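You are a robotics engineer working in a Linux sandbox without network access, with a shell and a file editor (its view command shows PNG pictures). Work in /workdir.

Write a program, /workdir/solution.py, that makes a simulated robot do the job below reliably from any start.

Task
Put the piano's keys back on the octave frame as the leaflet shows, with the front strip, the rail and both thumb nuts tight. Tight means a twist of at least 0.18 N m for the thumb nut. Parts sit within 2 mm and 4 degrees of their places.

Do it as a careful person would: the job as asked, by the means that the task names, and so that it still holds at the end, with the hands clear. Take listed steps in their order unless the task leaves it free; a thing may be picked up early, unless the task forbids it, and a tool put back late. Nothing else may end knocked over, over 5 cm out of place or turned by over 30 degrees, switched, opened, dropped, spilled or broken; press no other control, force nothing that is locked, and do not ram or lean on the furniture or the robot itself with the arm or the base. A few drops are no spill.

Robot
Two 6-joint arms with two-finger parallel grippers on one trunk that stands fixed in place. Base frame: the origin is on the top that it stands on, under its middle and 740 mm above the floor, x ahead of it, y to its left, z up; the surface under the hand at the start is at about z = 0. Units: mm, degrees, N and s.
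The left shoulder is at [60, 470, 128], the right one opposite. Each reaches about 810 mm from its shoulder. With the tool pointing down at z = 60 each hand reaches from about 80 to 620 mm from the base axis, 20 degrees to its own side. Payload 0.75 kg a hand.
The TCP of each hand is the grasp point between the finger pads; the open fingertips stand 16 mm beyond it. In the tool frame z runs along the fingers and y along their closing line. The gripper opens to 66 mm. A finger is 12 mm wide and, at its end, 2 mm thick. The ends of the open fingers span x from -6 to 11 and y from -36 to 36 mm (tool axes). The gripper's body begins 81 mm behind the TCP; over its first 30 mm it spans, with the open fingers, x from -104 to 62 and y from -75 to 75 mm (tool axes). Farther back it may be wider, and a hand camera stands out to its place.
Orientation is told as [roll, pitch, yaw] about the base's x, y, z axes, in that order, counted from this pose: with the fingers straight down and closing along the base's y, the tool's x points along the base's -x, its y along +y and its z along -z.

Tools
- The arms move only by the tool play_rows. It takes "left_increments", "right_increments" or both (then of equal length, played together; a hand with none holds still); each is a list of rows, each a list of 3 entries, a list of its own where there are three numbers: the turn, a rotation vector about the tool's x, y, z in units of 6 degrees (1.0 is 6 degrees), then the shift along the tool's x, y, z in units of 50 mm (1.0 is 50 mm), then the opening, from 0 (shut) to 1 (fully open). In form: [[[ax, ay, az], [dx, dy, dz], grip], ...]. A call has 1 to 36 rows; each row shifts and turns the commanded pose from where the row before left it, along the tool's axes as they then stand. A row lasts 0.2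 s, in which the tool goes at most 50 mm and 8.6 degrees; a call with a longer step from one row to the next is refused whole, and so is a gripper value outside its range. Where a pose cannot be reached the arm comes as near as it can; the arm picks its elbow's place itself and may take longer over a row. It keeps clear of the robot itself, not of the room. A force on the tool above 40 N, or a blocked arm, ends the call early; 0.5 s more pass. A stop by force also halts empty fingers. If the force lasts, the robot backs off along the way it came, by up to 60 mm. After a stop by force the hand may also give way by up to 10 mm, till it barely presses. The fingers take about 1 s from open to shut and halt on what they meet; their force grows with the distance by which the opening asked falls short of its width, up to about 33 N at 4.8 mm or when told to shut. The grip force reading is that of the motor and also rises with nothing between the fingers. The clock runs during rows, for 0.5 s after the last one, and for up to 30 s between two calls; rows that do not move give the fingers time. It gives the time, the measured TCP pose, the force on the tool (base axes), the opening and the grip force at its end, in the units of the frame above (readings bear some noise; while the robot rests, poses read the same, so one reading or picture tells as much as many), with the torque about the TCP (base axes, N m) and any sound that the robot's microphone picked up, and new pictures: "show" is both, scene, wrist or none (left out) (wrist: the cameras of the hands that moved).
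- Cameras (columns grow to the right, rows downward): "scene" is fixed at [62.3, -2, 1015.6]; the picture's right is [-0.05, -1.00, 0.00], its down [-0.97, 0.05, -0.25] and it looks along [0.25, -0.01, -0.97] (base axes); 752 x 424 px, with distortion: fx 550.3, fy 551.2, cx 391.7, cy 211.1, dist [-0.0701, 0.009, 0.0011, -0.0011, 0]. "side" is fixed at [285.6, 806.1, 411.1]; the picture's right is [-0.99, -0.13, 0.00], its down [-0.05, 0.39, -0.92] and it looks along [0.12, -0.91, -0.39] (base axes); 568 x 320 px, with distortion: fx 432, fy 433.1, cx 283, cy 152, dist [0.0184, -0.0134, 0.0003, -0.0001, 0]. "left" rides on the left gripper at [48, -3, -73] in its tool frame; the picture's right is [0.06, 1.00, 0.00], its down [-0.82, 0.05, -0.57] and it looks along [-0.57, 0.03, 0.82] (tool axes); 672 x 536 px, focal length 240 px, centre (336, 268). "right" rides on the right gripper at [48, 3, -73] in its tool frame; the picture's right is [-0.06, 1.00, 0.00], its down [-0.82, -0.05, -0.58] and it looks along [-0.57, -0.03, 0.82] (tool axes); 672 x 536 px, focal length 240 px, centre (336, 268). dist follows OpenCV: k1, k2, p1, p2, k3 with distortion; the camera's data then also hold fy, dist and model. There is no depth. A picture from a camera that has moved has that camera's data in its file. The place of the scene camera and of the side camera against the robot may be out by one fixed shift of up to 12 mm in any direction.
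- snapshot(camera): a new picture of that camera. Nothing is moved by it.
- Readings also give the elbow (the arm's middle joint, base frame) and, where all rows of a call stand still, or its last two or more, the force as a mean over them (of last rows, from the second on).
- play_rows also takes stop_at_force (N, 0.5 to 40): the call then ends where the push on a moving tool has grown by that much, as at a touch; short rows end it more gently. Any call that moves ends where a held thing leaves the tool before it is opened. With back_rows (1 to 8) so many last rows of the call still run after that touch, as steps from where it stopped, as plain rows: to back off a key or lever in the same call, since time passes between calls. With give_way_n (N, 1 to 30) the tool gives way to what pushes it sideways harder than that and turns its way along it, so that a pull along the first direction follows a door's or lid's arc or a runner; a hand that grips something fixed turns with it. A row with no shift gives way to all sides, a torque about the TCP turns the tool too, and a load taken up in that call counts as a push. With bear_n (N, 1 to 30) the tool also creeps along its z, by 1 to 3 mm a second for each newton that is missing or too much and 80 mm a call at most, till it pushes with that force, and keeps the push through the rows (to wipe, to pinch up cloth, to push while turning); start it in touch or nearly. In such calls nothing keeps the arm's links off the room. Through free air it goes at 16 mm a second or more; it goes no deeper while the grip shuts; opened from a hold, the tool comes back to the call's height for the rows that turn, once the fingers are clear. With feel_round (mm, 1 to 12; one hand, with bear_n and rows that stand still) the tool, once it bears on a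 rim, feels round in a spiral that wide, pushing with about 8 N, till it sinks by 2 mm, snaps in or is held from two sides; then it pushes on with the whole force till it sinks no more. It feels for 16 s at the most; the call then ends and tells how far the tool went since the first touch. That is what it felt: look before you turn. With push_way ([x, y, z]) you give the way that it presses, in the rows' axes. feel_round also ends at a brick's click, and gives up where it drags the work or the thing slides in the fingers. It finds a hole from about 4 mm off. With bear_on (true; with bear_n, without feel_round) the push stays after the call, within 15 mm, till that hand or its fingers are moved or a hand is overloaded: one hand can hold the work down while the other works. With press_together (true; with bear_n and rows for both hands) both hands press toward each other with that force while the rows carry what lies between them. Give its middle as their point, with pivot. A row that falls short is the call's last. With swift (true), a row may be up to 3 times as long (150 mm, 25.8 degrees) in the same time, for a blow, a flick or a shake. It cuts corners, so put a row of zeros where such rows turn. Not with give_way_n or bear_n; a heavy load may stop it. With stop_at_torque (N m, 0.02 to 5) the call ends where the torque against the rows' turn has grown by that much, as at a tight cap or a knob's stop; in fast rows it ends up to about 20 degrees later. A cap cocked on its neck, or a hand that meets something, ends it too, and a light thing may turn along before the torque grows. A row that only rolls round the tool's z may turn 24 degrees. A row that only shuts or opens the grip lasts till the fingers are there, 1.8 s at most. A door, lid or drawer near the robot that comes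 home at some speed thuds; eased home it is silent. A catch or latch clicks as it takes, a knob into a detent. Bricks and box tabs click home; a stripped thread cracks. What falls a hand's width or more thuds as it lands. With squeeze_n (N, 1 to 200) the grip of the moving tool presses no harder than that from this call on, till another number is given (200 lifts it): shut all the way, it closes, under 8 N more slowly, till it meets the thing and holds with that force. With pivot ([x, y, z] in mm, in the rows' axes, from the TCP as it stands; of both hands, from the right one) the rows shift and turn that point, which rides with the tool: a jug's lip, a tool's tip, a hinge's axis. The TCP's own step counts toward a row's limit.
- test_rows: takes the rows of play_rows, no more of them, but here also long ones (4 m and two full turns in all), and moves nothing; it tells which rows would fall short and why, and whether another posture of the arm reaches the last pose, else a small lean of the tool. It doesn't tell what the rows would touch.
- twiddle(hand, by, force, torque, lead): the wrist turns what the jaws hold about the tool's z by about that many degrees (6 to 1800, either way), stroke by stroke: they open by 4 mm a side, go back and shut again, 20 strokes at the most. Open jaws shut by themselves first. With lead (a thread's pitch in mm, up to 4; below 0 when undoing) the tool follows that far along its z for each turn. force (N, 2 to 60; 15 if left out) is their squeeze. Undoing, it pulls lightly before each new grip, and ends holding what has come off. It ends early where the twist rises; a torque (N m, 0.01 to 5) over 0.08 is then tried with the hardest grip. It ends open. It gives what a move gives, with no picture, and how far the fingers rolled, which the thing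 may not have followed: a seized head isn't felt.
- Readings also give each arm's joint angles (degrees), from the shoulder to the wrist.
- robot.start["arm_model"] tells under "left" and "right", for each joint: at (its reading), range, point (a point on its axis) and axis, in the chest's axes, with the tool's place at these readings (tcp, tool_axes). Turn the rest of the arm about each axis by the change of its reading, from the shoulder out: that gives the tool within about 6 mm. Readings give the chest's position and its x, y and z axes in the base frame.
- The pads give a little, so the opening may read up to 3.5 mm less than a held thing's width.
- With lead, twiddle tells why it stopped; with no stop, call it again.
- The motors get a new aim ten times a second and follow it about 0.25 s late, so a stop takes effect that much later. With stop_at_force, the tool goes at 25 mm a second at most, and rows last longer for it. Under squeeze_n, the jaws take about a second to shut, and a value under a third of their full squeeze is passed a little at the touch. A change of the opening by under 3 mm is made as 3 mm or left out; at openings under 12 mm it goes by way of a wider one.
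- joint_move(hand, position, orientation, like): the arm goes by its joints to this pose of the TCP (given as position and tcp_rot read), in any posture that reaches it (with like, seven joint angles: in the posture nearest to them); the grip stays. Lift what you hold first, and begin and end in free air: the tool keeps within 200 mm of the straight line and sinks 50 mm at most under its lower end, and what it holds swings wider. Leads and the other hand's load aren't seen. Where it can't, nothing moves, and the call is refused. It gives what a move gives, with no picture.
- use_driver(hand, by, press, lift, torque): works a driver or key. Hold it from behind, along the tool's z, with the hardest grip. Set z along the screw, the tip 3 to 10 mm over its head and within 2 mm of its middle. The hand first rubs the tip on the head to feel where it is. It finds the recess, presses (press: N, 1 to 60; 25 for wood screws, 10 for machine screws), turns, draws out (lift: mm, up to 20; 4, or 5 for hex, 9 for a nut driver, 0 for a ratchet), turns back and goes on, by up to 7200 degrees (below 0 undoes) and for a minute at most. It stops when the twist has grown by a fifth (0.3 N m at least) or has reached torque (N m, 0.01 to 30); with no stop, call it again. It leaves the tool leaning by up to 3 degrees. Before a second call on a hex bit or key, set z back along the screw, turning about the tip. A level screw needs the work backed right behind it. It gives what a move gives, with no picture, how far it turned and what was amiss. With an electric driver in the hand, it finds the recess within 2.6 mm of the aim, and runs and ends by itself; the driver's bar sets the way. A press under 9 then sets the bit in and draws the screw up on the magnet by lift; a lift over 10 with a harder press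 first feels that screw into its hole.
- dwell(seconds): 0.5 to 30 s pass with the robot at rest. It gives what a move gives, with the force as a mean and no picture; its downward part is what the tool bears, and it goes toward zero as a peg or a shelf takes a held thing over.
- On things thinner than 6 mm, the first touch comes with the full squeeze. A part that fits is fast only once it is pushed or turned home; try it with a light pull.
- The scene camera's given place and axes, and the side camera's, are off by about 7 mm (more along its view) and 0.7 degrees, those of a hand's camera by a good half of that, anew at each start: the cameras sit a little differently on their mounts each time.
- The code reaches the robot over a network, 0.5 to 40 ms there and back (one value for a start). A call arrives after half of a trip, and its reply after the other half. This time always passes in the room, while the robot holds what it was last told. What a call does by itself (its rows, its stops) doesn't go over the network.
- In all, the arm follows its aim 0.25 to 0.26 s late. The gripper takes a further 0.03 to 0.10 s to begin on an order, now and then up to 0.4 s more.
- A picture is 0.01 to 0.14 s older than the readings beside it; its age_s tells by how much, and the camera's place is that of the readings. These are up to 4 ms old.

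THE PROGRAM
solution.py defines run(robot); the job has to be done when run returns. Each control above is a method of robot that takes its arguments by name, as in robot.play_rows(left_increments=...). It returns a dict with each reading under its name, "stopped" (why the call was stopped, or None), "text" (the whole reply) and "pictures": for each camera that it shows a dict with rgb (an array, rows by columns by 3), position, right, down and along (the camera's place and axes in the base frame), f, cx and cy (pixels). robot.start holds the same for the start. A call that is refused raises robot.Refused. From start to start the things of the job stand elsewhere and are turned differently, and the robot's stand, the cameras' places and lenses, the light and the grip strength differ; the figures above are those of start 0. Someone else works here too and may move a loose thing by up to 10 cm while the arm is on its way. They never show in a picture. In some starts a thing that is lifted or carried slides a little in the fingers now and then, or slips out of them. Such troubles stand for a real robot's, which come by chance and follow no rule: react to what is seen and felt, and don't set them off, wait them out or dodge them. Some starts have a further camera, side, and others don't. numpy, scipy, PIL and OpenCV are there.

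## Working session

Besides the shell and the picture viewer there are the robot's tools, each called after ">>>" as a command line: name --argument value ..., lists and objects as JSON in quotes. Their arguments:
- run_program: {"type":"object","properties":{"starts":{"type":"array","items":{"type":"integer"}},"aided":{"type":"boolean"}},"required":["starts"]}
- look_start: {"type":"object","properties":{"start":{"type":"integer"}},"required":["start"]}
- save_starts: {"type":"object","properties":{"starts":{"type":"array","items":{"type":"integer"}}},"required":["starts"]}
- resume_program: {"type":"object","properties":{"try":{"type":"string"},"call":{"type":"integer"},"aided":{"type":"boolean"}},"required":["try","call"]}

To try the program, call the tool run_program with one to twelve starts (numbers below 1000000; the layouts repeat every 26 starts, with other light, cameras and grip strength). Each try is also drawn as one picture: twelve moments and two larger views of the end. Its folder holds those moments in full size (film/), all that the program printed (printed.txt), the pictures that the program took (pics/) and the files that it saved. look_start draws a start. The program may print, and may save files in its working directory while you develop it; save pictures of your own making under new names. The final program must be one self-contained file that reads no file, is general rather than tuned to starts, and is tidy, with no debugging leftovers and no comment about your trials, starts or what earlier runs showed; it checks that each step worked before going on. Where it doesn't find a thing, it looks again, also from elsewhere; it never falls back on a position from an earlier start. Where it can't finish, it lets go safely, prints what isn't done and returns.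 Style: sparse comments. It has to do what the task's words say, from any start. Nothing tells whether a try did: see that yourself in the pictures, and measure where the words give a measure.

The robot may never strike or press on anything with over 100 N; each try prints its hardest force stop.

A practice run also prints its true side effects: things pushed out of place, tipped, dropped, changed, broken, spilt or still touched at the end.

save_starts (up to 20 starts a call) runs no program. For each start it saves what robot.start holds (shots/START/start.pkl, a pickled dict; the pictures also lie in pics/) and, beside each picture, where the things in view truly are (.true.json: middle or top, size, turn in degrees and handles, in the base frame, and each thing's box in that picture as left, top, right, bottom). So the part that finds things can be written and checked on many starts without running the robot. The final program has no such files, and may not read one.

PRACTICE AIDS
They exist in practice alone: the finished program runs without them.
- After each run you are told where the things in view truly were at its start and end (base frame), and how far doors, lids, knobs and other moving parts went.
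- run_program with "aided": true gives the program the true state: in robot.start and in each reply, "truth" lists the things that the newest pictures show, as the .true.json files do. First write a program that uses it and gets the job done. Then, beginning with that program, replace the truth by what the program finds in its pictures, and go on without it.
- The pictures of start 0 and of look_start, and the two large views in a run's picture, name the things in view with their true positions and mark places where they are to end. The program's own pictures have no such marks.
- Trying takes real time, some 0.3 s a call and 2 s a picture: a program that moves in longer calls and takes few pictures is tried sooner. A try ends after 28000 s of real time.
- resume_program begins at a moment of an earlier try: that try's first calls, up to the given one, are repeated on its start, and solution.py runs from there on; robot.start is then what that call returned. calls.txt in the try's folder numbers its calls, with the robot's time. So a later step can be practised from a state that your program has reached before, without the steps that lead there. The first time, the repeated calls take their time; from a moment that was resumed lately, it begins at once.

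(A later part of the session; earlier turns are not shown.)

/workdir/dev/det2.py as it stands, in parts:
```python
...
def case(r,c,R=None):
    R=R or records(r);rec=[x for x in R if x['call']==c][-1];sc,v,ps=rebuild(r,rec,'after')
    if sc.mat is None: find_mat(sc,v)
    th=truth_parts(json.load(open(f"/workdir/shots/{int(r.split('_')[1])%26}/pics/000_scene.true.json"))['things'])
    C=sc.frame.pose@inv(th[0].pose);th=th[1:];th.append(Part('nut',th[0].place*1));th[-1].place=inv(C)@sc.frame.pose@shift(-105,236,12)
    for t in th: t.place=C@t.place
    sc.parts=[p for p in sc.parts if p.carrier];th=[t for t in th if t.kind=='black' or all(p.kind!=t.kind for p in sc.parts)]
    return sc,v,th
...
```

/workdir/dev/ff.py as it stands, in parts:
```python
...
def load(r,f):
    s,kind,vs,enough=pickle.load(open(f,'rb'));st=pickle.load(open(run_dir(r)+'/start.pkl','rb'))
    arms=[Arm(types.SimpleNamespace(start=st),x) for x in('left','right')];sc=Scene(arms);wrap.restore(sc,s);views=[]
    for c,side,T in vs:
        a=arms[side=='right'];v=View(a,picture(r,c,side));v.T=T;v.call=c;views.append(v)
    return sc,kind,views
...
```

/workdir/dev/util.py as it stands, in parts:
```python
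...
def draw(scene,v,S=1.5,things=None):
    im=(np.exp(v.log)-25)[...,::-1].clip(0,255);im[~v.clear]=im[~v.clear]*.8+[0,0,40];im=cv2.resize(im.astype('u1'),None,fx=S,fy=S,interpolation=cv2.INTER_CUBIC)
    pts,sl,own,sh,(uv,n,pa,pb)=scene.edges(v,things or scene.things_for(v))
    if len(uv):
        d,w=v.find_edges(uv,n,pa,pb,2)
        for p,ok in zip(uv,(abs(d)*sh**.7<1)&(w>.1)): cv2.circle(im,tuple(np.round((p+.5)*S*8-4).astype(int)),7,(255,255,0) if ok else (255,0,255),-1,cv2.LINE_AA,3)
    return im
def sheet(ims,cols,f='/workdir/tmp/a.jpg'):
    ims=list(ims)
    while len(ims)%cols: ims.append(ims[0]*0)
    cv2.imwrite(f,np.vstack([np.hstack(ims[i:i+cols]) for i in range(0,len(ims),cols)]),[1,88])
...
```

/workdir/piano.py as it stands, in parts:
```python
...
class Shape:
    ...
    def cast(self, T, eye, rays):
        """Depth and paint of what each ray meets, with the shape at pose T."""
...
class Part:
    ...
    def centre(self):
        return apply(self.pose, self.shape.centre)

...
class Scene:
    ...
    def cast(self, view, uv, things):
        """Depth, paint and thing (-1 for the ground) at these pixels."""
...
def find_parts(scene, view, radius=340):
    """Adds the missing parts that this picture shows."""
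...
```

```bash
cd /workdir; cat dev/wrap.py; cat dev/cast.py; cat dev/det5.py; cat dev/det2.py; ls dev runs | head -150
```

```text
"""dev wrapper: logs everything to log.txt, dumps the scene before/after each fit, prints little"""
import sys,pickle,time,traceback,builtins,re;sys.path.insert(0,'/workdir')
import piano
from piano import *
np.set_printoptions(precision=1,suppress=True,linewidth=220,floatmode='fixed')
class Log:
    f=None;calls=0;t=0;fits=None;brief=''
def log(*a):
    print(f'[{Log.calls}]',*a,file=Log.f,flush=True)
class Proxy:
    def __init__(s,r): s._r=r;s.start=r.start;s.Refused=r.Refused
    def __getattr__(s,n):
        def f(**k):
            Log.calls+=1;o=getattr(s._r,n)(**k);Log.t=o.get('t',Log.t)
            if o.get('truth'): Log.truth=o['truth'];pickle.dump((Log.calls,o['truth']),Log.truths);Log.truths.flush()
            if n=='play_rows':
                side='left' if 'left_increments' in k else 'right'
                extra=[l for l in o['text'].split('\n') if not re.match(r't:|left_|right_|chest|stops so far|(left|right) joints allow|$',l)]
                if (o['stopped'] or extra) and 'torque grew' not in str(o['stopped']): log('  !!',o['stopped'],extra)
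                Log.force=np.array(o[side+'_force']);Log.grip=o[side+'_gripper_force']
                if 'stop_at_torque' in k: Log.torque=o[side+'_torque'][2]
            elif n!='snapshot': log(n,k,o['stopped'],[l for l in o['text'].split('\n') if not re.match(r'left_|right_|chest',l)],o.get(k.get('hand','')+'_position'),o.get(k.get('hand','')+'_force'))
            return o
        return f
def state(sc,extra=()):
    ps=list(sc.parts)+[p for p in extra if p not in sc.parts and p is not sc.frame]
    car=lambda p: None if p.carrier is None else 'frame' if p.carrier is sc.frame else p.carrier.side
    return dict(frame=sc.frame.place.copy(),mat=sc.mat,green=sc.green[::50].copy(),doubt=sc.doubt.copy(),n=len(sc.parts),parts=[(p.kind,p.place.copy(),car(p)) for p in ps],
        arms=[{k:copy.copy(v) for k,v in vars(a).items() if k!='robot'} for a in sc.arms]),ps
def describe(p):
    return f'{p.kind} {p.centre} roll {roll_of(p.pose):.0f} pitch {-np.degrees(np.arcsin(p.pose[2,0])):.0f} yaw {heading(p.pose):.0f}'
def install_hooks():
    fit0=Scene.fit
    def fit(sc,view,free=None,things=None,frame_shift=(0,0,0),**k):
        k['frame_shift']=frame_shift
        s,ps=state(sc,things or ());t=time.time();m=fit0(sc,view,free,things,**k)
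        if k.get('learn',True):
            idx=lambda p: -1 if p is sc.frame else ps.index(p)
            pickle.dump(dict(call=Log.calls,side=view.arm.side,before=s,after=state(sc,things or ())[0],free={idx(p):v for p,v in (free or {}).items()},things=things and [idx(p) for p in things],k=k,match={idx(p):v for p,v in m.items()}),Log.fits);Log.fits.flush()
            main=[p for p in ps if p.carrier is view.arm or p in (free or {})]
            Log.last=f"fr {m.get(sc.frame,0):.2f} "+' '.join(f'{p.kind} {m.get(p,0):.2f}'+(f' hand {apply(inv(p.place),TIP)} {angles(p.place@DOWN)}' if p.carrier is view.arm else '') for p in main)
            if not any(p.carrier is view.arm for p in main) or free: log(' fit',view.arm.side[0],Log.last,view.arm.pose[:3,3],'off',view.arm.offset,'F',sc.frame.pose[:2,3],round(heading(sc.frame.pose),1),f'{time.time()-t:.1f}s')
        return m
    Scene.fit=fit
    play0=Arm.play
    def play(a,aims,*x,**k):
        q0,c0=a.q.copy(),a.command.copy()
        try: return play0(a,aims,*x,**k)
        finally: pickle.dump((Log.calls,a.side,q0,c0,np.array(aims),a.q.copy(),a.lag.copy(),a.offset.copy(),a.gap,Log.force),Log.moves);Log.moves.flush()
    Arm.play=play
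    def note(job,part,*a): log('  ',part.kind,*[str(np.round(x,2) if isinstance(x,float) else x).replace('\n','') for x in a],'|',Log.last,'fz',Log.force[2])
    Job.note=note
    ff0=piano.find_fallen
    def ff(sc,views,kind):
        C=[];t=time.time();sc.note=lambda p,m,c,s,e: C.append((m*e,m,c,s,e,p));o=ff0(sc,views,kind)
        pickle.dump((state(sc)[0],kind,[(v.call,v.arm.side,v.T) for v in views],sc.enough),open(f'fallen_{Log.calls}_{len(views)}.pkl','wb'))
        Log.brief+='E'*(len(views)>1);log('FALLEN',kind,len(views),'->',o and describe(o),f'{time.time()-t:.0f}s')
        for _,m,c,s,e,p in sorted(C,key=lambda c:-c[0])[:3]: log(f'      m{m:.2f} sh{s/c:.2f} ex{e/c:.2f} n{c:.0f}',describe(p))
        return o
    piano.find_fallen=ff
    v0=Job.view
    def view(job,arm):
        v=v0(job,arm);v.call=Log.calls;return v
    Job.view=view
    roll0=Arm.roll
    def roll(a,angle,*x,**k):
        q=a.q[5];o=roll0(a,angle,*x,**k)
        if k: log('   roll',angle,k,'turned',round(a.sign*(q-a.q[5])),o[-200:][16:70],'gap',a.gap,'tq',Log.torque,'grip',Log.grip)
        return o
    Arm.roll=roll
    def trace(name,tag):
        f0=getattr(Job,name)
        def f(job,*a,**k):
            log(name,*[getattr(x,'side',None) or getattr(x,'kind',None) or (x if isinstance(x,(str,tuple)) else '') for x in a],f't={Log.t:.0f}');Log.brief+=tag
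            try: return f0(job,*a,**k)
            except Trouble as e:
                if not getattr(e,'seen',0): e.seen=1;log('TROUBLE in',name,e);Log.brief+=f'<{Log.calls}:{str(e)[:14]+str(e)[44:64] if len(str(e))>44 else e}>'
                raise
        setattr(Job,name,f)
    for n,t in dict(survey='s',pick='p',put_down='d',lower='L',tighten='T',check='c',stroke_over='K',turn_upright='U',take_over='O',install=' ').items():
        if hasattr(Job,n): trace(n,t)
    i0=Job.install
    def install(job,*a,**k):
        pickle.dump((Log.calls,state(job.scene)[0],job.busy and job.busy.side),open(f'state_{Log.calls}.pkl','wb'))
        Log.brief+='|'+str(a[0]);return i0(job,*a,**k)
    Job.install=install
def restore(sc,s):
    for a,d in zip(sc.arms,s['arms']): vars(a).update(copy.deepcopy(d))
    sc.frame.place,sc.mat,sc.doubt=s['frame'].copy(),s['mat'],s['doubt'].copy();ps=[];sc.green=s.get('green',sc.green)
    for k,T,c in s['parts']:
        p=Part(k,T.copy());p.carrier={None:None,'frame':sc.frame,'left':sc.arms[0],'right':sc.arms[1]}[c];ps.append(p)
    sc.parts=ps[:s['n']];return ps
def resumed(robot,run,call):
    d='/workdir/runs/'+run;now=robot.start;robot.start=pickle.load(open(d+'/start.pkl','rb'));pickle.dump(robot.start,open('start.pkl','wb'))
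    job=Job(robot);Log.calls,s,busy=pickle.load(open(f'{d}/state_{call}.pkl','rb'));restore(job.scene,s)
    job.busy=next((a for a in job.arms if a.side==busy),None);return job
def resumed_fit(robot,run,call):
    d='/workdir/runs/'+run;robot.start=pickle.load(open(d+'/start.pkl','rb'));pickle.dump(robot.start,open('start.pkl','wb'))
    job=Job(robot);f=open(d+'/fits.pkl','rb');rec=None
    while 1:
        try: r=pickle.load(f)
        except Exception: break
        if r['call']==call: rec=r
    restore(job.scene,rec['after']);Log.calls=call;Log.force=np.zeros(3)
    job.busy=next(a for a in job.arms if a.side==rec['side']);return job
def main(robot,body=None):
    Log.f=open('log.txt','w');Log.fits=open('fits.pkl','wb');Log.moves=open('moves.pkl','wb');Log.truths=open('truth.pkl','wb');install_hooks();t=time.time()
    pickle.dump({k:v for k,v in robot.start.items()},open('start.pkl','wb'))
    piano.print=lambda *a: log('PRINT',*a)
    try: (body or piano.run)(Proxy(robot))
    except Exception: log(traceback.format_exc());print(traceback.format_exc()[-150:])
    print(Log.brief,f'calls {Log.calls} t {Log.t:.0f} real {time.time()-t:.0f}')
from util import *
names=['table','mat','plate','finger','felt','white','wood','black','brass','rail','brown']
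out=[]
for d in sorted(glob.glob('/workdir/runs/03[35]_*')+glob.glob('/workdir/runs/028_*')):
    r=d.split('/')[-1].replace('_start','_');R=records(r)
    first=min(int(f.split('_')[-1][:-4]) for f in glob.glob(d+'/state_*.pkl'));S=pickle.load(open(f'{d}/state_{first}.pkl','rb'))[1]
    for side in('left','right'):
        rows={n:[] for n in names}
        for c in sorted({x['call'] for x in R if x['call']<=first and x['side']==side}):
            rec=[x for x in R if x['call']==c][-1];sc,v,ps=rebuild(r,rec,'after')
            C=sc.frame.pose@inv(S['frame']);sc.parts=[Part(k,C@T) for k,T,_ in S['parts']];sc.mat=(C@S['mat'][0],S['mat'][1])
            uv=np.mgrid[:672:3,:536:3].reshape(2,-1).T;uv=uv[v.shows(uv)];dep,paint,_=sc.cast(v,uv,sc.things_for(v));col=v.log[uv[:,1],uv[:,0]]
            g=v.T[:3,3]+v.rays(uv)*dep[:,None];ok=sc.on_mat(g,60)&(col.max(1)<np.log(277))
            res=col-COLOURS[paint];res=res[:,::2]-res[:,1:2]
            for n in names:
                k=ok&(paint==PAINT[n])
                if k.sum()>25: rows[n].append(np.median(res[k],0))
        out.append((r,side,np.array([np.mean(rows[n],0) if rows[n] else [np.nan]*2 for n in names])))
pickle.dump((names,out),open('/workdir/tmp/cast.pkl','wb'))
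A=np.array([o[2] for o in out])
for i,n in enumerate(names): print(n,np.isfinite(A[:,i,0]).sum(),'mean',np.nanmean(A[:,i],0),'sd',np.nanstd(A[:,i],0))
for pred in (['table'],['mat'],['plate'],['table','mat','plate'],['table','plate']):
    P=np.nanmean((A-np.nanmean(A,0))[:,[names.index(p) for p in pred]],1);print(pred)
    for n in('white','wood','black','brass','rail','brown','felt'):
        y=A[:,names.index(n)];k=np.isfinite(y[:,0]);print('   ',n,'sd',y[k].std(0),'->',(y-P)[k].std(0),'slope',[np.polyfit(P[k,j],y[k,j],1)[0].round(2) for j in(0,1)])
print([o[2].round(2).tolist() for o in out if o[0]=='035_562'])
from util import *
c0=piano.confirmed
def conf(scene,view,part):
    fit=scene.fit;L=[];scene.fit=lambda *a,**kw:(L.append(fit(*a,**kw)),L[-1])[1];p0=part.centre.round(),round(heading(part.pose));ok=c0(scene,view,part);del scene.fit
    rest=view.without(scene.things_for(view))
    print('  ',part.kind,ok,p0,part.centre.round(),[round(l.get(part,0),2) for l in L],round(painted(rest,part),2),in_sight(rest,part))
    return ok
piano.confirmed=conf
for a in sys.argv[1:]:
    r,c=a.split(':');rec=[x for x in records(r) if x['call']==int(c)][-1];sc,v,ps=rebuild(r,rec,'after');print(a,[p.kind for p in sc.parts]);find_mat(sc,v);find_parts(sc,v)
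    for p in sc.parts:
        if p.kind in WHITES:
            for n,x in(('wood',-20),('white',-100)):
                col=v.colours(apply(p.pose,[[[x,0,19]]]))[0][0,0];print('      ',p.kind,n,(np.exp(col)-25).round(),resemblance(col,PAINT[n]).round(2))
"""det2.py [-v] runs: each survey picture alone, from no parts; reports misses and false finds"""
from util import *
import collections
ALL='021_26 021_27 021_29 021_39 022_52 022_55 022_62 022_65 025_106 025_109 025_116 025_121 026_107 026_114 027_202 027_204 027_205 027_207 027_215 027_219 027_222 027_226'.split()
def survey_calls(r,limit=None):
    calls=[];sv=0
    for l in open(run_dir(r)+'/log.txt'):
        if '] survey' in l: sv=1
        elif '] pick' in l: sv=0
        elif sv and ' fit ' in l: calls.append(int(l[1:].split(']')[0]));sv=0
    return calls
def case(r,c,R=None):
    R=R or records(r);rec=[x for x in R if x['call']==c][-1];sc,v,ps=rebuild(r,rec,'after')
    if sc.mat is None: find_mat(sc,v)
    th=truth_parts(json.load(open(f"/workdir/shots/{int(r.split('_')[1])%26}/pics/000_scene.true.json"))['things'])
    C=sc.frame.pose@inv(th[0].pose);th=th[1:];th.append(Part('nut',th[0].place*1));th[-1].place=inv(C)@sc.frame.pose@shift(-105,236,12)
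    for t in th: t.place=C@t.place
    sc.parts=[p for p in sc.parts if p.carrier];th=[t for t in th if t.kind=='black' or all(p.kind!=t.kind for p in sc.parts)]
    return sc,v,th
def visible(v,t): return v.shows(v.project(apply(t.pose,t.shape.centre*[1,1,1.8]+np.linspace(-.53,.53,24)[:,None]*(t.shape.high-t.shape.low)*[1,0,0]))[0]).mean()
if __name__=='__main__':
  tot=collections.Counter();T=[]
  for r in [a for a in sys.argv[1:] if a[0]!='-'] or ALL:
    R=records(r);calls=survey_calls(r);calls=calls if r=='027_205' else [c for c in calls if c<(31 if r[:3]=='026' else 16)];out=[];ever=set()
    for c in calls:
        sc,v,th=case(r,c,R);n=len(sc.parts);t0=time.time();find_parts(sc,v);T.append(time.time()-t0);s='';used=set()
        for i,t in enumerate(th):
            e,p=min([(norm((p.centre-t.centre)[:2])+(abs((heading(p.pose)-heading(t.pose)+180)%360-180)>30)*50*(t.kind not in('nut','rail','strip')),j) for j,p in enumerate(sc.parts) if j>=n and (p.kind==t.kind or p.kind in WHITES and t.kind in WHITES)],default=(999,0))
            k='white' if t.kind in WHITES else t.kind;near=norm(t.centre[:2]-v.T[:2,3])<250
            if e<24:
                used.add(p);tot[k,'ok' if e<9 else 'off']+=1;ever.add(i)
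                if e>=9: s+=f' {t.kind}~{e:.0f}'
                if sc.parts[p].kind!=t.kind: s+=f' {t.kind}={sc.parts[p].kind}';tot[k,'name']+=1
            elif visible(v,t)>.85 and near: s+=f' -{t.kind}{i}';tot[k,'miss']+=1
        for j in range(n,len(sc.parts)):
            p=sc.parts[j]
            if j not in used and not(p.kind=='nut' and apply(inv(sc.frame.pose),p.centre)[0]<-60 and p.centre[1]>150): s+=f' FALSE {p.kind} {p.centre[:2].round()}';tot[p.kind,'false']+=1
        if s: out.append(f'{c}:{s};')
    print(r,*out,flush=True)
  print(' '.join(f'{a}/{b} {n}' for (a,b),n in sorted(tot.items())),'time',np.mean(T).round(1))
dev:
__pycache__
ba.py
bench.py
cal0.py
cal1.py
cal2.py
cal3.py
cast.py
d2.sh
det.py
det2.py
det3.py
det4.py
det5.py
drift.py
drop1.py
fake.py
fall.py
ff.py
fing.py
full.py
kin1.py
lg.sh
lt.sh
multi.py
mv.py
mz.py
nst.py
nuts.py
nz.py
paint.py
paint2.py
pairs.py
replay.py
res.py
show.py
slips.py
stat.py
sub.py
t1.py
t10.py
t11.py
t12.py
t13.py
t14.py
t15.py
t16.py
t17.py
t18.py
t19.py
t2.py
t20.py
t21.py
t3.py
t4.py
t5.py
t6.py
t7.py
t8.py
t9.py
tip1.py
util.py
wrap.py
zoom.py

runs:
002_start1
004_start0
005_start0
006_start0
007_start0
008_start0
009_start0
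010_start3
011_start1
011_start11
011_start12
011_start13
011_start17
011_start2
011_start5
011_start9
012_start0
012_start13
012_start3
012_start9
013_start0
013_start13
014_start0
014_start13
014_start9
015_start0
015_start1
016_start0
016_start1
016_start13
017_start0
017_start1
017_start10
017_start13
018_start0
018_start1
018_start13
018_start3
019_start0
019_start1
019_start13
019_start3
020_start0
020_start10
020_start3
021_start26
021_start27
021_start29
021_start39
022_start52
022_start55
022_start62
022_start65
023_start55
024_start55
025_start106
025_start109
025_start116
025_start121
026_start107
026_start114
026_start116
026_start121
027_start202
027_start204
027_start205
027_start207
027_start215
027_start219
027_start222
027_start226
028_start301
028_start303
028_start306
028_start308
028_start310
028_start313
028_start315
028_start318
028_start320
028_start322
028_start324
028_start326
```

```bash
cd /workdir/dev; cat util.py; cat ff.py; export OMP_NUM_THREADS=1; python - <<'P'
import pickle,numpy as np
np.set_printoptions(precision=3,suppress=True,linewidth=200)
names,out=pickle.load(open('/workdir/tmp/cast.pkl','rb'))
A=np.array([o[2] for o in out])
for i,n in enumerate(names): print(n,np.isfinite(A[:,i,0]).sum(),'mean',np.nanmean(A[:,i],0),'sd',np.nanstd(A[:,i],0))
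for pred in (['table'],['plate'],['table','plate'],['wood'],['table','plate','wood'],['plate','wood'],['table','plate','mat']):
    P=np.nanmean((A-np.nanmean(A,0))[:,[names.index(p) for p in pred]],1);print(pred)
    for n in('white','wood','black','brass','rail','brown','felt','mat','table','plate'):
        y=A[:,names.index(n)];k=np.isfinite(y[:,0]);print('   ',n,'sd',y[k].std(0),'->',(y-.75*P)[k].std(0),'slope',[np.polyfit(P[k,j],y[k,j],1)[0].round(2) for j in(0,1)])
P
```

```text
import sys,pickle,glob,types,json,time;sys.path.insert(0,'/workdir')
import piano
from piano import *
np.set_printoptions(precision=2,suppress=True,linewidth=200)
DOT=dict(zip(['red','orange','yellow','green','blue','purple','pink'],'CDEFGAB'))
def truth_parts(things):
    out=[]
    for t in things:
        n=t['name'];T=pose([*t['centre'][:2],12])@turn(z=t['yaw']+90)
        if n=='octave frame': T[2,3]=0;k='frame'
        elif 'dot' in n: k=DOT[n.split('-')[0]];T=T@shift(85.5,-HEAD_Y[k])
        else: k={'black piano key':'black','key rail':'rail','front strip':'strip','thumb nut':'nut'}[n]
        if k=='black': T=T@shift(59.2)
        if k in('rail','strip'): T=T@turn(z=90)
        out.append(Part(k,T))
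    return out
def draw(scene,v,S=1.5,things=None):
    im=(np.exp(v.log)-25)[...,::-1].clip(0,255);im[~v.clear]=im[~v.clear]*.8+[0,0,40];im=cv2.resize(im.astype('u1'),None,fx=S,fy=S,interpolation=cv2.INTER_CUBIC)
    pts,sl,own,sh,(uv,n,pa,pb)=scene.edges(v,things or scene.things_for(v))
    if len(uv):
        d,w=v.find_edges(uv,n,pa,pb,2)
        for p,ok in zip(uv,(abs(d)*sh**.7<1)&(w>.1)): cv2.circle(im,tuple(np.round((p+.5)*S*8-4).astype(int)),7,(255,255,0) if ok else (255,0,255),-1,cv2.LINE_AA,3)
    return im
def sheet(ims,cols,f='/workdir/tmp/a.jpg'):
    ims=list(ims)
    while len(ims)%cols: ims.append(ims[0]*0)
    cv2.imwrite(f,np.vstack([np.hstack(ims[i:i+cols]) for i in range(0,len(ims),cols)]),[1,88])
sys.path.insert(0,'/workdir/dev')
import wrap,os
def run_dir(r): return sorted(glob.glob(f'/workdir/runs/{r}*'))[0] if '_' not in r else f"/workdir/runs/{r.split('_')[0]}_start{r.split('_')[1]}"
def records(r):
    out=[]
    with open(run_dir(r)+'/fits.pkl','rb') as f:
        while 1:
            try: out.append(pickle.load(f))
            except Exception: return out
def picfile(r,call):
    d=run_dir(r);L=open(d+'/calls.txt').read().split('\n');snaps=[int(l.split()[0])-sum('test_rows' in x for x in L[:i]) for i,l in enumerate(L) if 'snapshot' in l]
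    fs=sorted((f for f in glob.glob(d+'/pics/*.png') if '/000_' not in f),key=lambda f:int(f.split('/')[-1].split('_')[0]))
    return fs[len(fs)-len(snaps)+snaps.index(call)] if call in snaps else None
def picture(r,call,side):
    b=picfile(r,call)[:-4];p=json.load(open(b+'.json'));p['rgb']=cv2.imread(b+'.png')[...,::-1];return p
_st={}
def rebuild(r,rec,when='before'):
    if r not in _st: _st[r]=pickle.load(open(run_dir(r)+'/start.pkl','rb'))
    arms=[Arm(types.SimpleNamespace(start=_st[r]),s) for s in('left','right')];sc=Scene(arms);ps=wrap.restore(sc,rec[when])
    a=arms[rec['side']=='right'];v=View(a,picture(r,rec['call'],a.side));return sc,v,ps
def refit(sc,v,ps,rec,**k):
    g=lambda i: sc.frame if i<0 else ps[i]
    return sc.fit(v,{g(i):s for i,s in rec['free'].items()},rec['things'] and [g(i) for i in rec['things']],**{**rec['k'],**k})
np.set_printoptions(precision=2,suppress=True,linewidth=200)
def moves(r):
    out=[]
    with open(run_dir(r)+'/moves.pkl','rb') as f:
        while 1:
            try: out.append(pickle.load(f))
            except Exception: return out
def arms_of(r):
    st=pickle.load(open(run_dir(r)+'/start.pkl','rb'));return {s:Arm(types.SimpleNamespace(start=st),s) for s in('left','right')}
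from util import *
# ff.py kind nviews run...   rerun find_fallen on saved cases, compare with truth
NAME=dict(zip('CDEFGAB',['red','orange','yellow','green','blue','purple','pink']),black='black',strip='strip',rail='rail',nut='nut')
def truths(r):
    out={}
    with open(run_dir(r)+'/truth.pkl','rb') as f:
        while 1:
            try: c,t=pickle.load(f);out[c]=t['things'] if isinstance(t,dict) else t
            except Exception: return out
def load(r,f):
    s,kind,vs,enough=pickle.load(open(f,'rb'));st=pickle.load(open(run_dir(r)+'/start.pkl','rb'))
    arms=[Arm(types.SimpleNamespace(start=st),x) for x in('left','right')];sc=Scene(arms);wrap.restore(sc,s);views=[]
    for c,side,T in vs:
        a=arms[side=='right'];v=View(a,picture(r,c,side));v.T=T;v.call=c;views.append(v)
    return sc,kind,views
if __name__=='__main__':
  ims=[]
  for r in sys.argv[3:]:
    tr=truths(r)
    for f in sorted(glob.glob(run_dir(r)+'/fallen_*.pkl'),key=lambda f:int(f.split('_')[-2])):
        if (int(f[-5])>1)!=(sys.argv[2]=='m') or pickle.load(open(f,'rb'))[1]!=sys.argv[1]: continue
        sc,kind,views=load(r,f);C=[];sc.note=lambda p,m,c,s,e: C.append((m*e,m,c,s,e,p));o=find_fallen(sc,views,kind)
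        if not C: print(r,f[-10:],'none');continue
        _,m,c,s,e,p=max(C,key=lambda c:c[0]);t=[t for v in views for t in tr[v.call] if NAME[kind] in t['name']];t=t and min(t,key=lambda t:norm(p.centre-t['centre']))
        print(r,f.split('_')[-2],len(views),bool(o),f'm{m:.2f} sh{s/c:.2f} ex{e/c:.2f}',p.centre.round(),'axis',p.pose[:3,2],t and (t['centre'],t['tilt']))
        for v in views:
            pts,sl,own,sh,(uv,n,pa,pb)=sc.edges(v,[p],sc.things_for(v));u=v.project(p.centre[None])[0][0]
            im=cv2.resize(cv2.getRectSubPix(cv2.imread(picfile(r,v.call)),(81,81),tuple(map(float,u))),None,fx=2,fy=2,interpolation=cv2.INTER_CUBIC)
            for q in uv: cv2.circle(im,tuple(np.round((q-u+40.5)*16-4).astype(int)),7,(255,0,255),-1,cv2.LINE_AA,3)
            ims.append(im)
        ims+=[ims[0]*0]*(-len(ims)%3)
  sheet(ims,9)
table 72 mean [-0.034  0.022] sd [0.037 0.035]
mat 72 mean [-0.033 -0.006] sd [0.072 0.076]
plate 72 mean [-0.033  0.003] sd [0.043 0.05 ]
finger 0 mean [nan nan] sd [nan nan]
felt 72 mean [-0.086  0.013] sd [0.076 0.068]
white 72 mean [-0.007  0.008] sd [0.025 0.026]
wood 72 mean [ 0.    -0.005] sd [0.034 0.037]
black 70 mean [-0.027 -0.045] sd [0.051 0.059]
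brass 49 mean [-0.027  0.11 ] sd [0.035 0.062]
rail 72 mean [-0.024 -0.008] sd [0.04  0.046]
brown 53 mean [-0.113  0.086] sd [0.109 0.116]
['table']
    white sd [0.025 0.026] -> [0.015 0.011] slope [np.float64(0.57), np.float64(0.69)]
    wood sd [0.034 0.037] -> [0.021 0.024] slope [np.float64(0.72), np.float64(0.8)]
    black sd [0.051 0.059] -> [0.03  0.038] slope [np.float64(1.16), np.float64(1.44)]
    brass sd [0.035 0.062] -> [0.019 0.057] slope [np.float64(0.78), np.float64(0.75)]
    rail sd [0.04  0.046] -> [0.016 0.023] slope [np.float64(1.02), np.float64(1.22)]
    brown sd [0.109 0.116] -> [0.11 0.11] slope [np.float64(0.24), np.float64(1.2)]
    felt sd [0.076 0.068] -> [0.076 0.044] slope [np.float64(0.35), np.float64(1.85)]
    mat sd [0.072 0.076] -> [0.051 0.056] slope [np.float64(1.62), np.float64(1.8)]
    table sd [0.037 0.035] -> [0.009 0.009] slope [np.float64(1.0), np.float64(1.0)]
    plate sd [0.043 0.05 ] -> [0.021 0.028] slope [np.float64(1.07), np.float64(1.34)]
['plate']
    white sd [0.025 0.026] -> [0.017 0.021] slope [np.float64(0.49), np.float64(0.44)]
    wood sd [0.034 0.037] -> [0.02 0.03] slope [np.float64(0.64), np.float64(0.49)]
    black sd [0.051 0.059] -> [0.024 0.027] slope [np.float64(1.06), np.float64(1.07)]
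    brass sd [0.035 0.062] -> [0.017 0.059] slope [np.float64(0.71), np.float64(0.47)]
    rail sd [0.04  0.046] -> [0.01  0.009] slope [np.float64(0.91), np.float64(0.9)]
    brown sd [0.109 0.116] -> [0.109 0.111] slope [np.float64(0.33), np.float64(0.71)]
    felt sd [0.076 0.068] -> [0.074 0.034] slope [np.float64(0.49), np.float64(1.29)]
    mat sd [0.072 0.076] -> [0.052 0.054] slope [np.float64(1.26), np.float64(1.1)]
    table sd [0.037 0.035] -> [0.015 0.014] slope [np.float64(0.79), np.float64(0.64)]
    plate sd [0.043 0.05 ] -> [0.011 0.013] slope [np.float64(1.0), np.float64(1.0)]
['table', 'plate']
    white sd [0.025 0.026] -> [0.014 0.015] slope [np.float64(0.55), np.float64(0.56)]
    wood sd [0.034 0.037] -> [0.019 0.026] slope [np.float64(0.7), np.float64(0.63)]
    black sd [0.051 0.059] -> [0.026 0.032] slope [np.float64(1.15), np.float64(1.27)]
    brass sd [0.035 0.062] -> [0.017 0.057] slope [np.float64(0.77), np.float64(0.6)]
    rail sd [0.04  0.046] -> [0.012 0.016] slope [np.float64(1.0), np.float64(1.08)]
    brown sd [0.109 0.116] -> [0.109 0.11 ] slope [np.float64(0.3), np.float64(0.93)]
    felt sd [0.076 0.068] -> [0.075 0.039] slope [np.float64(0.45), np.float64(1.57)]
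    mat sd [0.072 0.076] -> [0.051 0.054] slope [np.float64(1.48), np.float64(1.42)]
    table sd [0.037 0.035] -> [0.011 0.008] slope [np.float64(0.92), np.float64(0.81)]
    plate sd [0.043 0.05 ] -> [0.015 0.02 ] slope [np.float64(1.08), np.float64(1.19)]
['wood']
    white sd [0.025 0.026] -> [0.016 0.016] slope [np.float64(0.59), np.float64(0.59)]
    wood sd [0.034 0.037] -> [0.008 0.009] slope [np.float64(1.0), np.float64(1.0)]
    black sd [0.051 0.059] -> [0.036 0.043] slope [np.float64(1.09), np.float64(1.12)]
    brass sd [0.035 0.062] -> [0.018 0.055] slope [np.float64(0.85), np.float64(0.82)]
    rail sd [0.04  0.046] -> [0.024 0.033] slope [np.float64(0.98), np.float64(0.86)]
    brown sd [0.109 0.116] -> [0.101 0.1  ] slope [np.float64(1.37), np.float64(2.31)]
    felt sd [0.076 0.068] -> [0.07  0.053] slope [np.float64(0.92), np.float64(1.28)]
    mat sd [0.072 0.076] -> [0.064 0.057] slope [np.float64(1.01), np.float64(1.6)]
    table sd [0.037 0.035] -> [0.023 0.023] slope [np.float64(0.88), np.float64(0.72)]
    plate sd [0.043 0.05 ] -> [0.027 0.038] slope [np.float64(1.06), np.float64(0.91)]
['table', 'plate', 'wood']
    white sd [0.025 0.026] -> [0.013 0.011] slope [np.float64(0.6), np.float64(0.65)]
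    wood sd [0.034 0.037] -> [0.014 0.019] slope [np.float64(0.85), np.float64(0.84)]
    black sd [0.051 0.059] -> [0.029 0.034] slope [np.float64(1.23), np.float64(1.4)]
    brass sd [0.035 0.062] -> [0.015 0.056] slope [np.float64(0.86), np.float64(0.75)]
    rail sd [0.04  0.046] -> [0.015 0.02 ] slope [np.float64(1.08), np.float64(1.16)]
    brown sd [0.109 0.116] -> [0.106 0.106] slope [np.float64(0.65), np.float64(1.49)]
    felt sd [0.076 0.068] -> [0.073 0.043] slope [np.float64(0.62), np.float64(1.7)]
    mat sd [0.072 0.076] -> [0.055 0.054] slope [np.float64(1.47), np.float64(1.67)]
    table sd [0.037 0.035] -> [0.014 0.01 ] slope [np.float64(0.99), np.float64(0.89)]
    plate sd [0.043 0.05 ] -> [0.018 0.025] slope [np.float64(1.16), np.float64(1.27)]
['plate', 'wood']
    white sd [0.025 0.026] -> [0.014 0.012] slope [np.float64(0.58), np.float64(0.6)]
    wood sd [0.034 0.037] -> [0.012 0.017] slope [np.float64(0.86), np.float64(0.82)]
    black sd [0.051 0.059] -> [0.029 0.033] slope [np.float64(1.19), np.float64(1.33)]
    brass sd [0.035 0.062] -> [0.015 0.055] slope [np.float64(0.85), np.float64(0.71)]
    rail sd [0.04  0.046] -> [0.016 0.02 ] slope [np.float64(1.04), np.float64(1.08)]
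    brown sd [0.109 0.116] -> [0.105 0.104] slope [np.float64(0.8), np.float64(1.53)]
    felt sd [0.076 0.068] -> [0.071 0.042] slope [np.float64(0.72), np.float64(1.57)]
    mat sd [0.072 0.076] -> [0.057 0.054] slope [np.float64(1.3), np.float64(1.55)]
    table sd [0.037 0.035] -> [0.017 0.013] slope [np.float64(0.91), np.float64(0.81)]
    plate sd [0.043 0.05 ] -> [0.018 0.025] slope [np.float64(1.14), np.float64(1.18)]
['table', 'plate', 'mat']
    white sd [0.025 0.026] -> [0.023 0.017] slope [np.float64(0.4), np.float64(0.49)]
    wood sd [0.034 0.037] -> [0.027 0.024] slope [np.float64(0.49), np.float64(0.58)]
    black sd [0.051 0.059] -> [0.024 0.031] slope [np.float64(0.94), np.float64(1.01)]
    brass sd [0.035 0.062] -> [0.025 0.054] slope [np.float64(0.54), np.float64(0.61)]
    rail sd [0.04  0.046] -> [0.014 0.019] slope [np.float64(0.79), np.float64(0.83)]
    brown sd [0.109 0.116] -> [0.115 0.104] slope [np.float64(-0.06), np.float64(1.07)]
    felt sd [0.076 0.068] -> [0.083 0.035] slope [np.float64(0.06), np.float64(1.28)]
    mat sd [0.072 0.076] -> [0.039 0.042] slope [np.float64(1.42), np.float64(1.41)]
    table sd [0.037 0.035] -> [0.011 0.011] slope [np.float64(0.74), np.float64(0.67)]
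    plate sd [0.043 0.05 ] -> [0.017 0.022] slope [np.float64(0.83), np.float64(0.92)]<stdin>:5: RuntimeWarning: Mean of empty slice
numpy/lib/_nanfunctions_impl.py:2015: RuntimeWarning: Degrees of freedom <= 0 for slice.
  var = nanvar(a, axis=axis, dtype=dtype, out=out, ddof=ddof,
<stdin>:7: RuntimeWarning: Mean of empty slice
```

```bash
cd /workdir; cp -r src tmp/src_0045; export OMP_NUM_THREADS=1; cd dev; (time python det2.py 035_558 035_559 035_560 035_561 035_562 035_563 035_564 035_565 035_566 035_567 035_568 035_569 033_520 033_521 033_522 033_523 033_524 033_525 033_526 033_527 033_528 033_529 033_530 033_531) > ../tmp/det_before.txt 2>&1; tail -32 ../tmp/det_before.txt
```

```text
035_558
035_559 14: -black6;
035_560 14: -black3;
035_561
035_562 7: -E4 -A9 -B11;
035_563 14: -black3;
035_564 9: FALSE black [347.00 128.00]; 14: -black1;
035_565 5: -rail13 -nut15; 7: -nut15; 9: FALSE black [350.00 390.00] FALSE black [345.00 331.00] FALSE black [341.00 283.00] FALSE black [337.00 237.00];
035_566 9: FALSE black [342.00 366.00] FALSE black [340.00 259.00] FALSE black [341.00 319.00] FALSE black [339.00 210.00];
035_567 14: -black3;
035_568 14: -black3;
035_569
033_520 9: FALSE black [341.00 289.00] FALSE black [343.00 232.00] FALSE black [346.00 134.00] FALSE black [344.00 181.00]; 14: -black3;
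033_521 5: nut~18; 7: nut~18; 9: FALSE black [369.00 292.00] FALSE black [363.00 137.00] FALSE black [365.00 184.00]; 14: -black1 -black3 -black6;
033_522
033_523 14: -black6;
033_524 5: nut~19; 7: nut~14; 14: -black3;
033_525 9: FALSE black [361.00 357.00] FALSE black [357.00 311.00] FALSE black [353.00 252.00] FALSE black [345.00 154.00];
033_526
033_527 9: FALSE black [350.00 282.00] FALSE black [347.00 231.00] FALSE black [345.00 185.00]; 14: -black3;
033_528 14: -black3;
033_529 9: FALSE black [360.00 305.00] FALSE black [357.00 151.00] FALSE black [361.00 351.00];
033_530 5: -rail13; 9: FALSE black [362.00 413.00]; 14: -black8;
033_531 9: FALSE black [342.00 154.00] FALSE black [340.00 201.00];
black/false 29 black/miss 15 black/ok 75 nut/miss 2 nut/off 4 nut/ok 92 rail/miss 2 rail/ok 21 strip/ok 43 white/miss 3 white/ok 304 time 3.4

real	5m35.175s
user	5m36.016s
sys	0m2.668s
```

```bash
cd /workdir/dev; export OMP_NUM_THREADS=1; python - <<'P'
from det2 import *
ims=[]
for r,c in(('035_566',9),('033_520',9)):
    sc,v,th=case(r,c);find_parts(sc,v)
    print([(t.kind,t.centre[:2].round().tolist()) for t in th if t.kind=='black'])
    print([(t.kind,t.centre[:2].round().tolist()) for t in sc.parts if t.kind=='black'])
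    ims.append(draw(sc,v,1.2))
sheet(ims,2)
P
head -30 ../runs/035_start566/log.txt | cut -c1-200
```

```text
[('black', [304.0, -259.0]), ('black', [303.0, -301.0]), ('black', [302.0, -343.0]), ('black', [423.0, -248.0]), ('black', [465.0, -248.0])]
[('black', [342.0, 366.0]), ('black', [340.0, 259.0]), ('black', [341.0, 319.0]), ('black', [339.0, 210.0])]
[('black', [336.0, -288.0]), ('black', [338.0, -330.0]), ('black', [340.0, -372.0]), ('black', [455.0, -268.0]), ('black', [497.0, -266.0])]
[('black', [341.0, 289.0]), ('black', [343.0, 232.0]), ('black', [346.0, 134.0]), ('black', [344.0, 181.0])]
[3] survey left (280, 130, 300, 0) t=7
[5]  fit l fr 0.96  [282.7 133.8 298.6] off [-0.0  0.2  0.1 -0.5  0.2  0.1] F [289.4   0.3] -3.5 0.3s
[5] survey left (215, 270, 250, 0) t=10
[7]  fit l fr 0.94  [215.5 272.3 249.6] off [-0.0 -0.0  0.6 -0.0 -0.3  2.5] F [292.4  -1.4] -1.0 0.6s
[7] survey left (360, 260, 280, -14) t=18
[9]  fit l fr 0.93  [361.9 262.8 278.9] off [-0.0 -0.4  0.8  0.1 -0.0  2.4] F [290.4  -0.9] -1.2 0.3s
[12] survey right (280, 130, 300, 0) t=30
[14]  fit r fr 0.97  [ 286.6 -131.2  298.6] off [ 1.9  0.3 -0.0 -4.4 -1.1 -4.3] F [295.4   0.5] -0.5 0.4s
[14] survey right (215, 270, 250, 0) t=34
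[16]  fit r fr 0.93  [ 216.2 -271.0  255.2] off [ 1.8  0.6 -0.6 -4.6 -1.0 -4.6] F [296.6   1.1] -0.4 0.2s
[16] survey right (360, 260, 280, -14) t=38
[18]  fit r fr 0.93  [ 359.0 -259.1  282.0] off [ 2.1  0.7 -0.7 -4.5 -0.9 -4.3] F [295.8   1.4] -0.5 0.2s
[18] install C  t=42
[18] pick left C  t=42
[21]  fit l fr 0.00 C 1.00 [310.1 320.0  88.2] off [-0.4 -0.3  0.6 -0.0  0.2  2.6] F [295.8   1.4] -0.5 0.3s
[23]  fit l fr 0.00 C 1.00 [312.1 320.4  62.4] off [-0.4 -0.3  0.6 -0.0  0.3  2.7] F [295.7   1.5] -0.5 0.2s
[25]  fit l fr 0.00 C 1.00 [311.8 321.7  36.1] off [-0.4 -0.3  0.6 -0.0  0.3  2.7] F [295.7   1.5] -0.5 0.2s
[26] lower left C  (0, 0) t=54
[28]  fit l fr 0.99 C 0.95 hand [-95.9   0.0   6.5] [-0.0 -0.1  0.2] [299.6  77.6 109.1] off [-0.3 -0.1  0.4 -0.3  0.2  2.8] F [295.9   1.7] -0.5 0.4s
[30]  fit l fr 0.99 C 0.99 hand [-95.9   0.0   6.5] [-0.0 -0.1  0.1] [301.0  76.8  95.0] off [-0.3 -0.0  0.4 -0.3  0.2  2.9] F [295.8   1.8] -0.5 0.3s
[32]  fit l fr 0.99 C 1.00 hand [-95.9   0.0   6.5] [-0.0 -0.1  0.1] [299.0  77.1  95.3] off [-0.3 -0.1  0.4 -0.4  0.2  2.9] F [295.9   1.6] -0.5 0.3s
[32]    C [36.7 36.4 36.5] [0.2 0.5 0.2 0.2] [0.0 0.0 0.0] 0 | fr 0.99 C 1.00 hand [-95.9   0.0   6.5] [-0.0 -0.1  0.1] fz 1.3
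[34]  fit l fr 0.99 C 1.00 hand [-95.9   0.0   6.5] [-0.1 -0.1  0.1] [299.2  76.5  85.1] off [-0.3 -0.1  0.4 -0.4  0.2  2.9] F [295.9   1.6] -0.5 0.3s
[34]    C [26.6 26.3 26.3] [ 0.5 -0.1  0.5 -0.5] [-0.4  0.6 -0.9] 0 | fr 0.99 C 1.00 hand [-95.9   0.0   6.5] [-0.1 -0.1  0.1] fz 2.0
[36]  fit l fr 1.00 C 1.00 hand [-95.9   0.0   6.5] [-0.1 -0.0  0.1] [298.8  77.1  80.8] off [-0.3  0.0  0.4 -0.4  0.2  2.9] F [295.9   1.7] -0.5 0.3s
[36]    C [22.0 22.2 22.2] [-0.0  0.3 -0.0  0.4] [-0.3  0.1 -1.0] 0 | fr 1.00 C 1.00 hand [-95.9   0.0   6.5] [-0.1 -0.0  0.1] fz 2.4
[38]  fit l fr 0.99 C 1.00 hand [-95.9   0.0   6.5] [-0.1 -0.0  0.1] [298.9  76.8  76.4] off [-0.3 -0.0  0.4 -0.4  0.2  2.9] F [295.9   1.6] -0.5 0.3s
[38]    C [17.7 17.8 17.8] [0.1 0.0 0.1 0.1] [-0.6  0.5 -0.8] 0 | fr 0.99 C 1.00 hand [-95.9   0.0   6.5] [-0.1 -0.0  0.1] fz 3.1
[40]  fit l fr 0.99 C 0.99 hand [-95.9   0.0   6.5] [-0.1 -0.0  0.0] [299.1  76.4  72.3] off [-0.3  0.0  0.4 -0.4  0.2  2.9] F [295.9   1.7] -0.6 0.3s
[40]    C [13.6 13.6 13.6] [ 0.3 -0.4  0.3 -0.3] [-0.8  0.7 -0.8] 0 | fr 0.99 C 0.99 hand [-95.9   0.0   6.5] [-0.1 -0.0  0.0] fz 2.3
```

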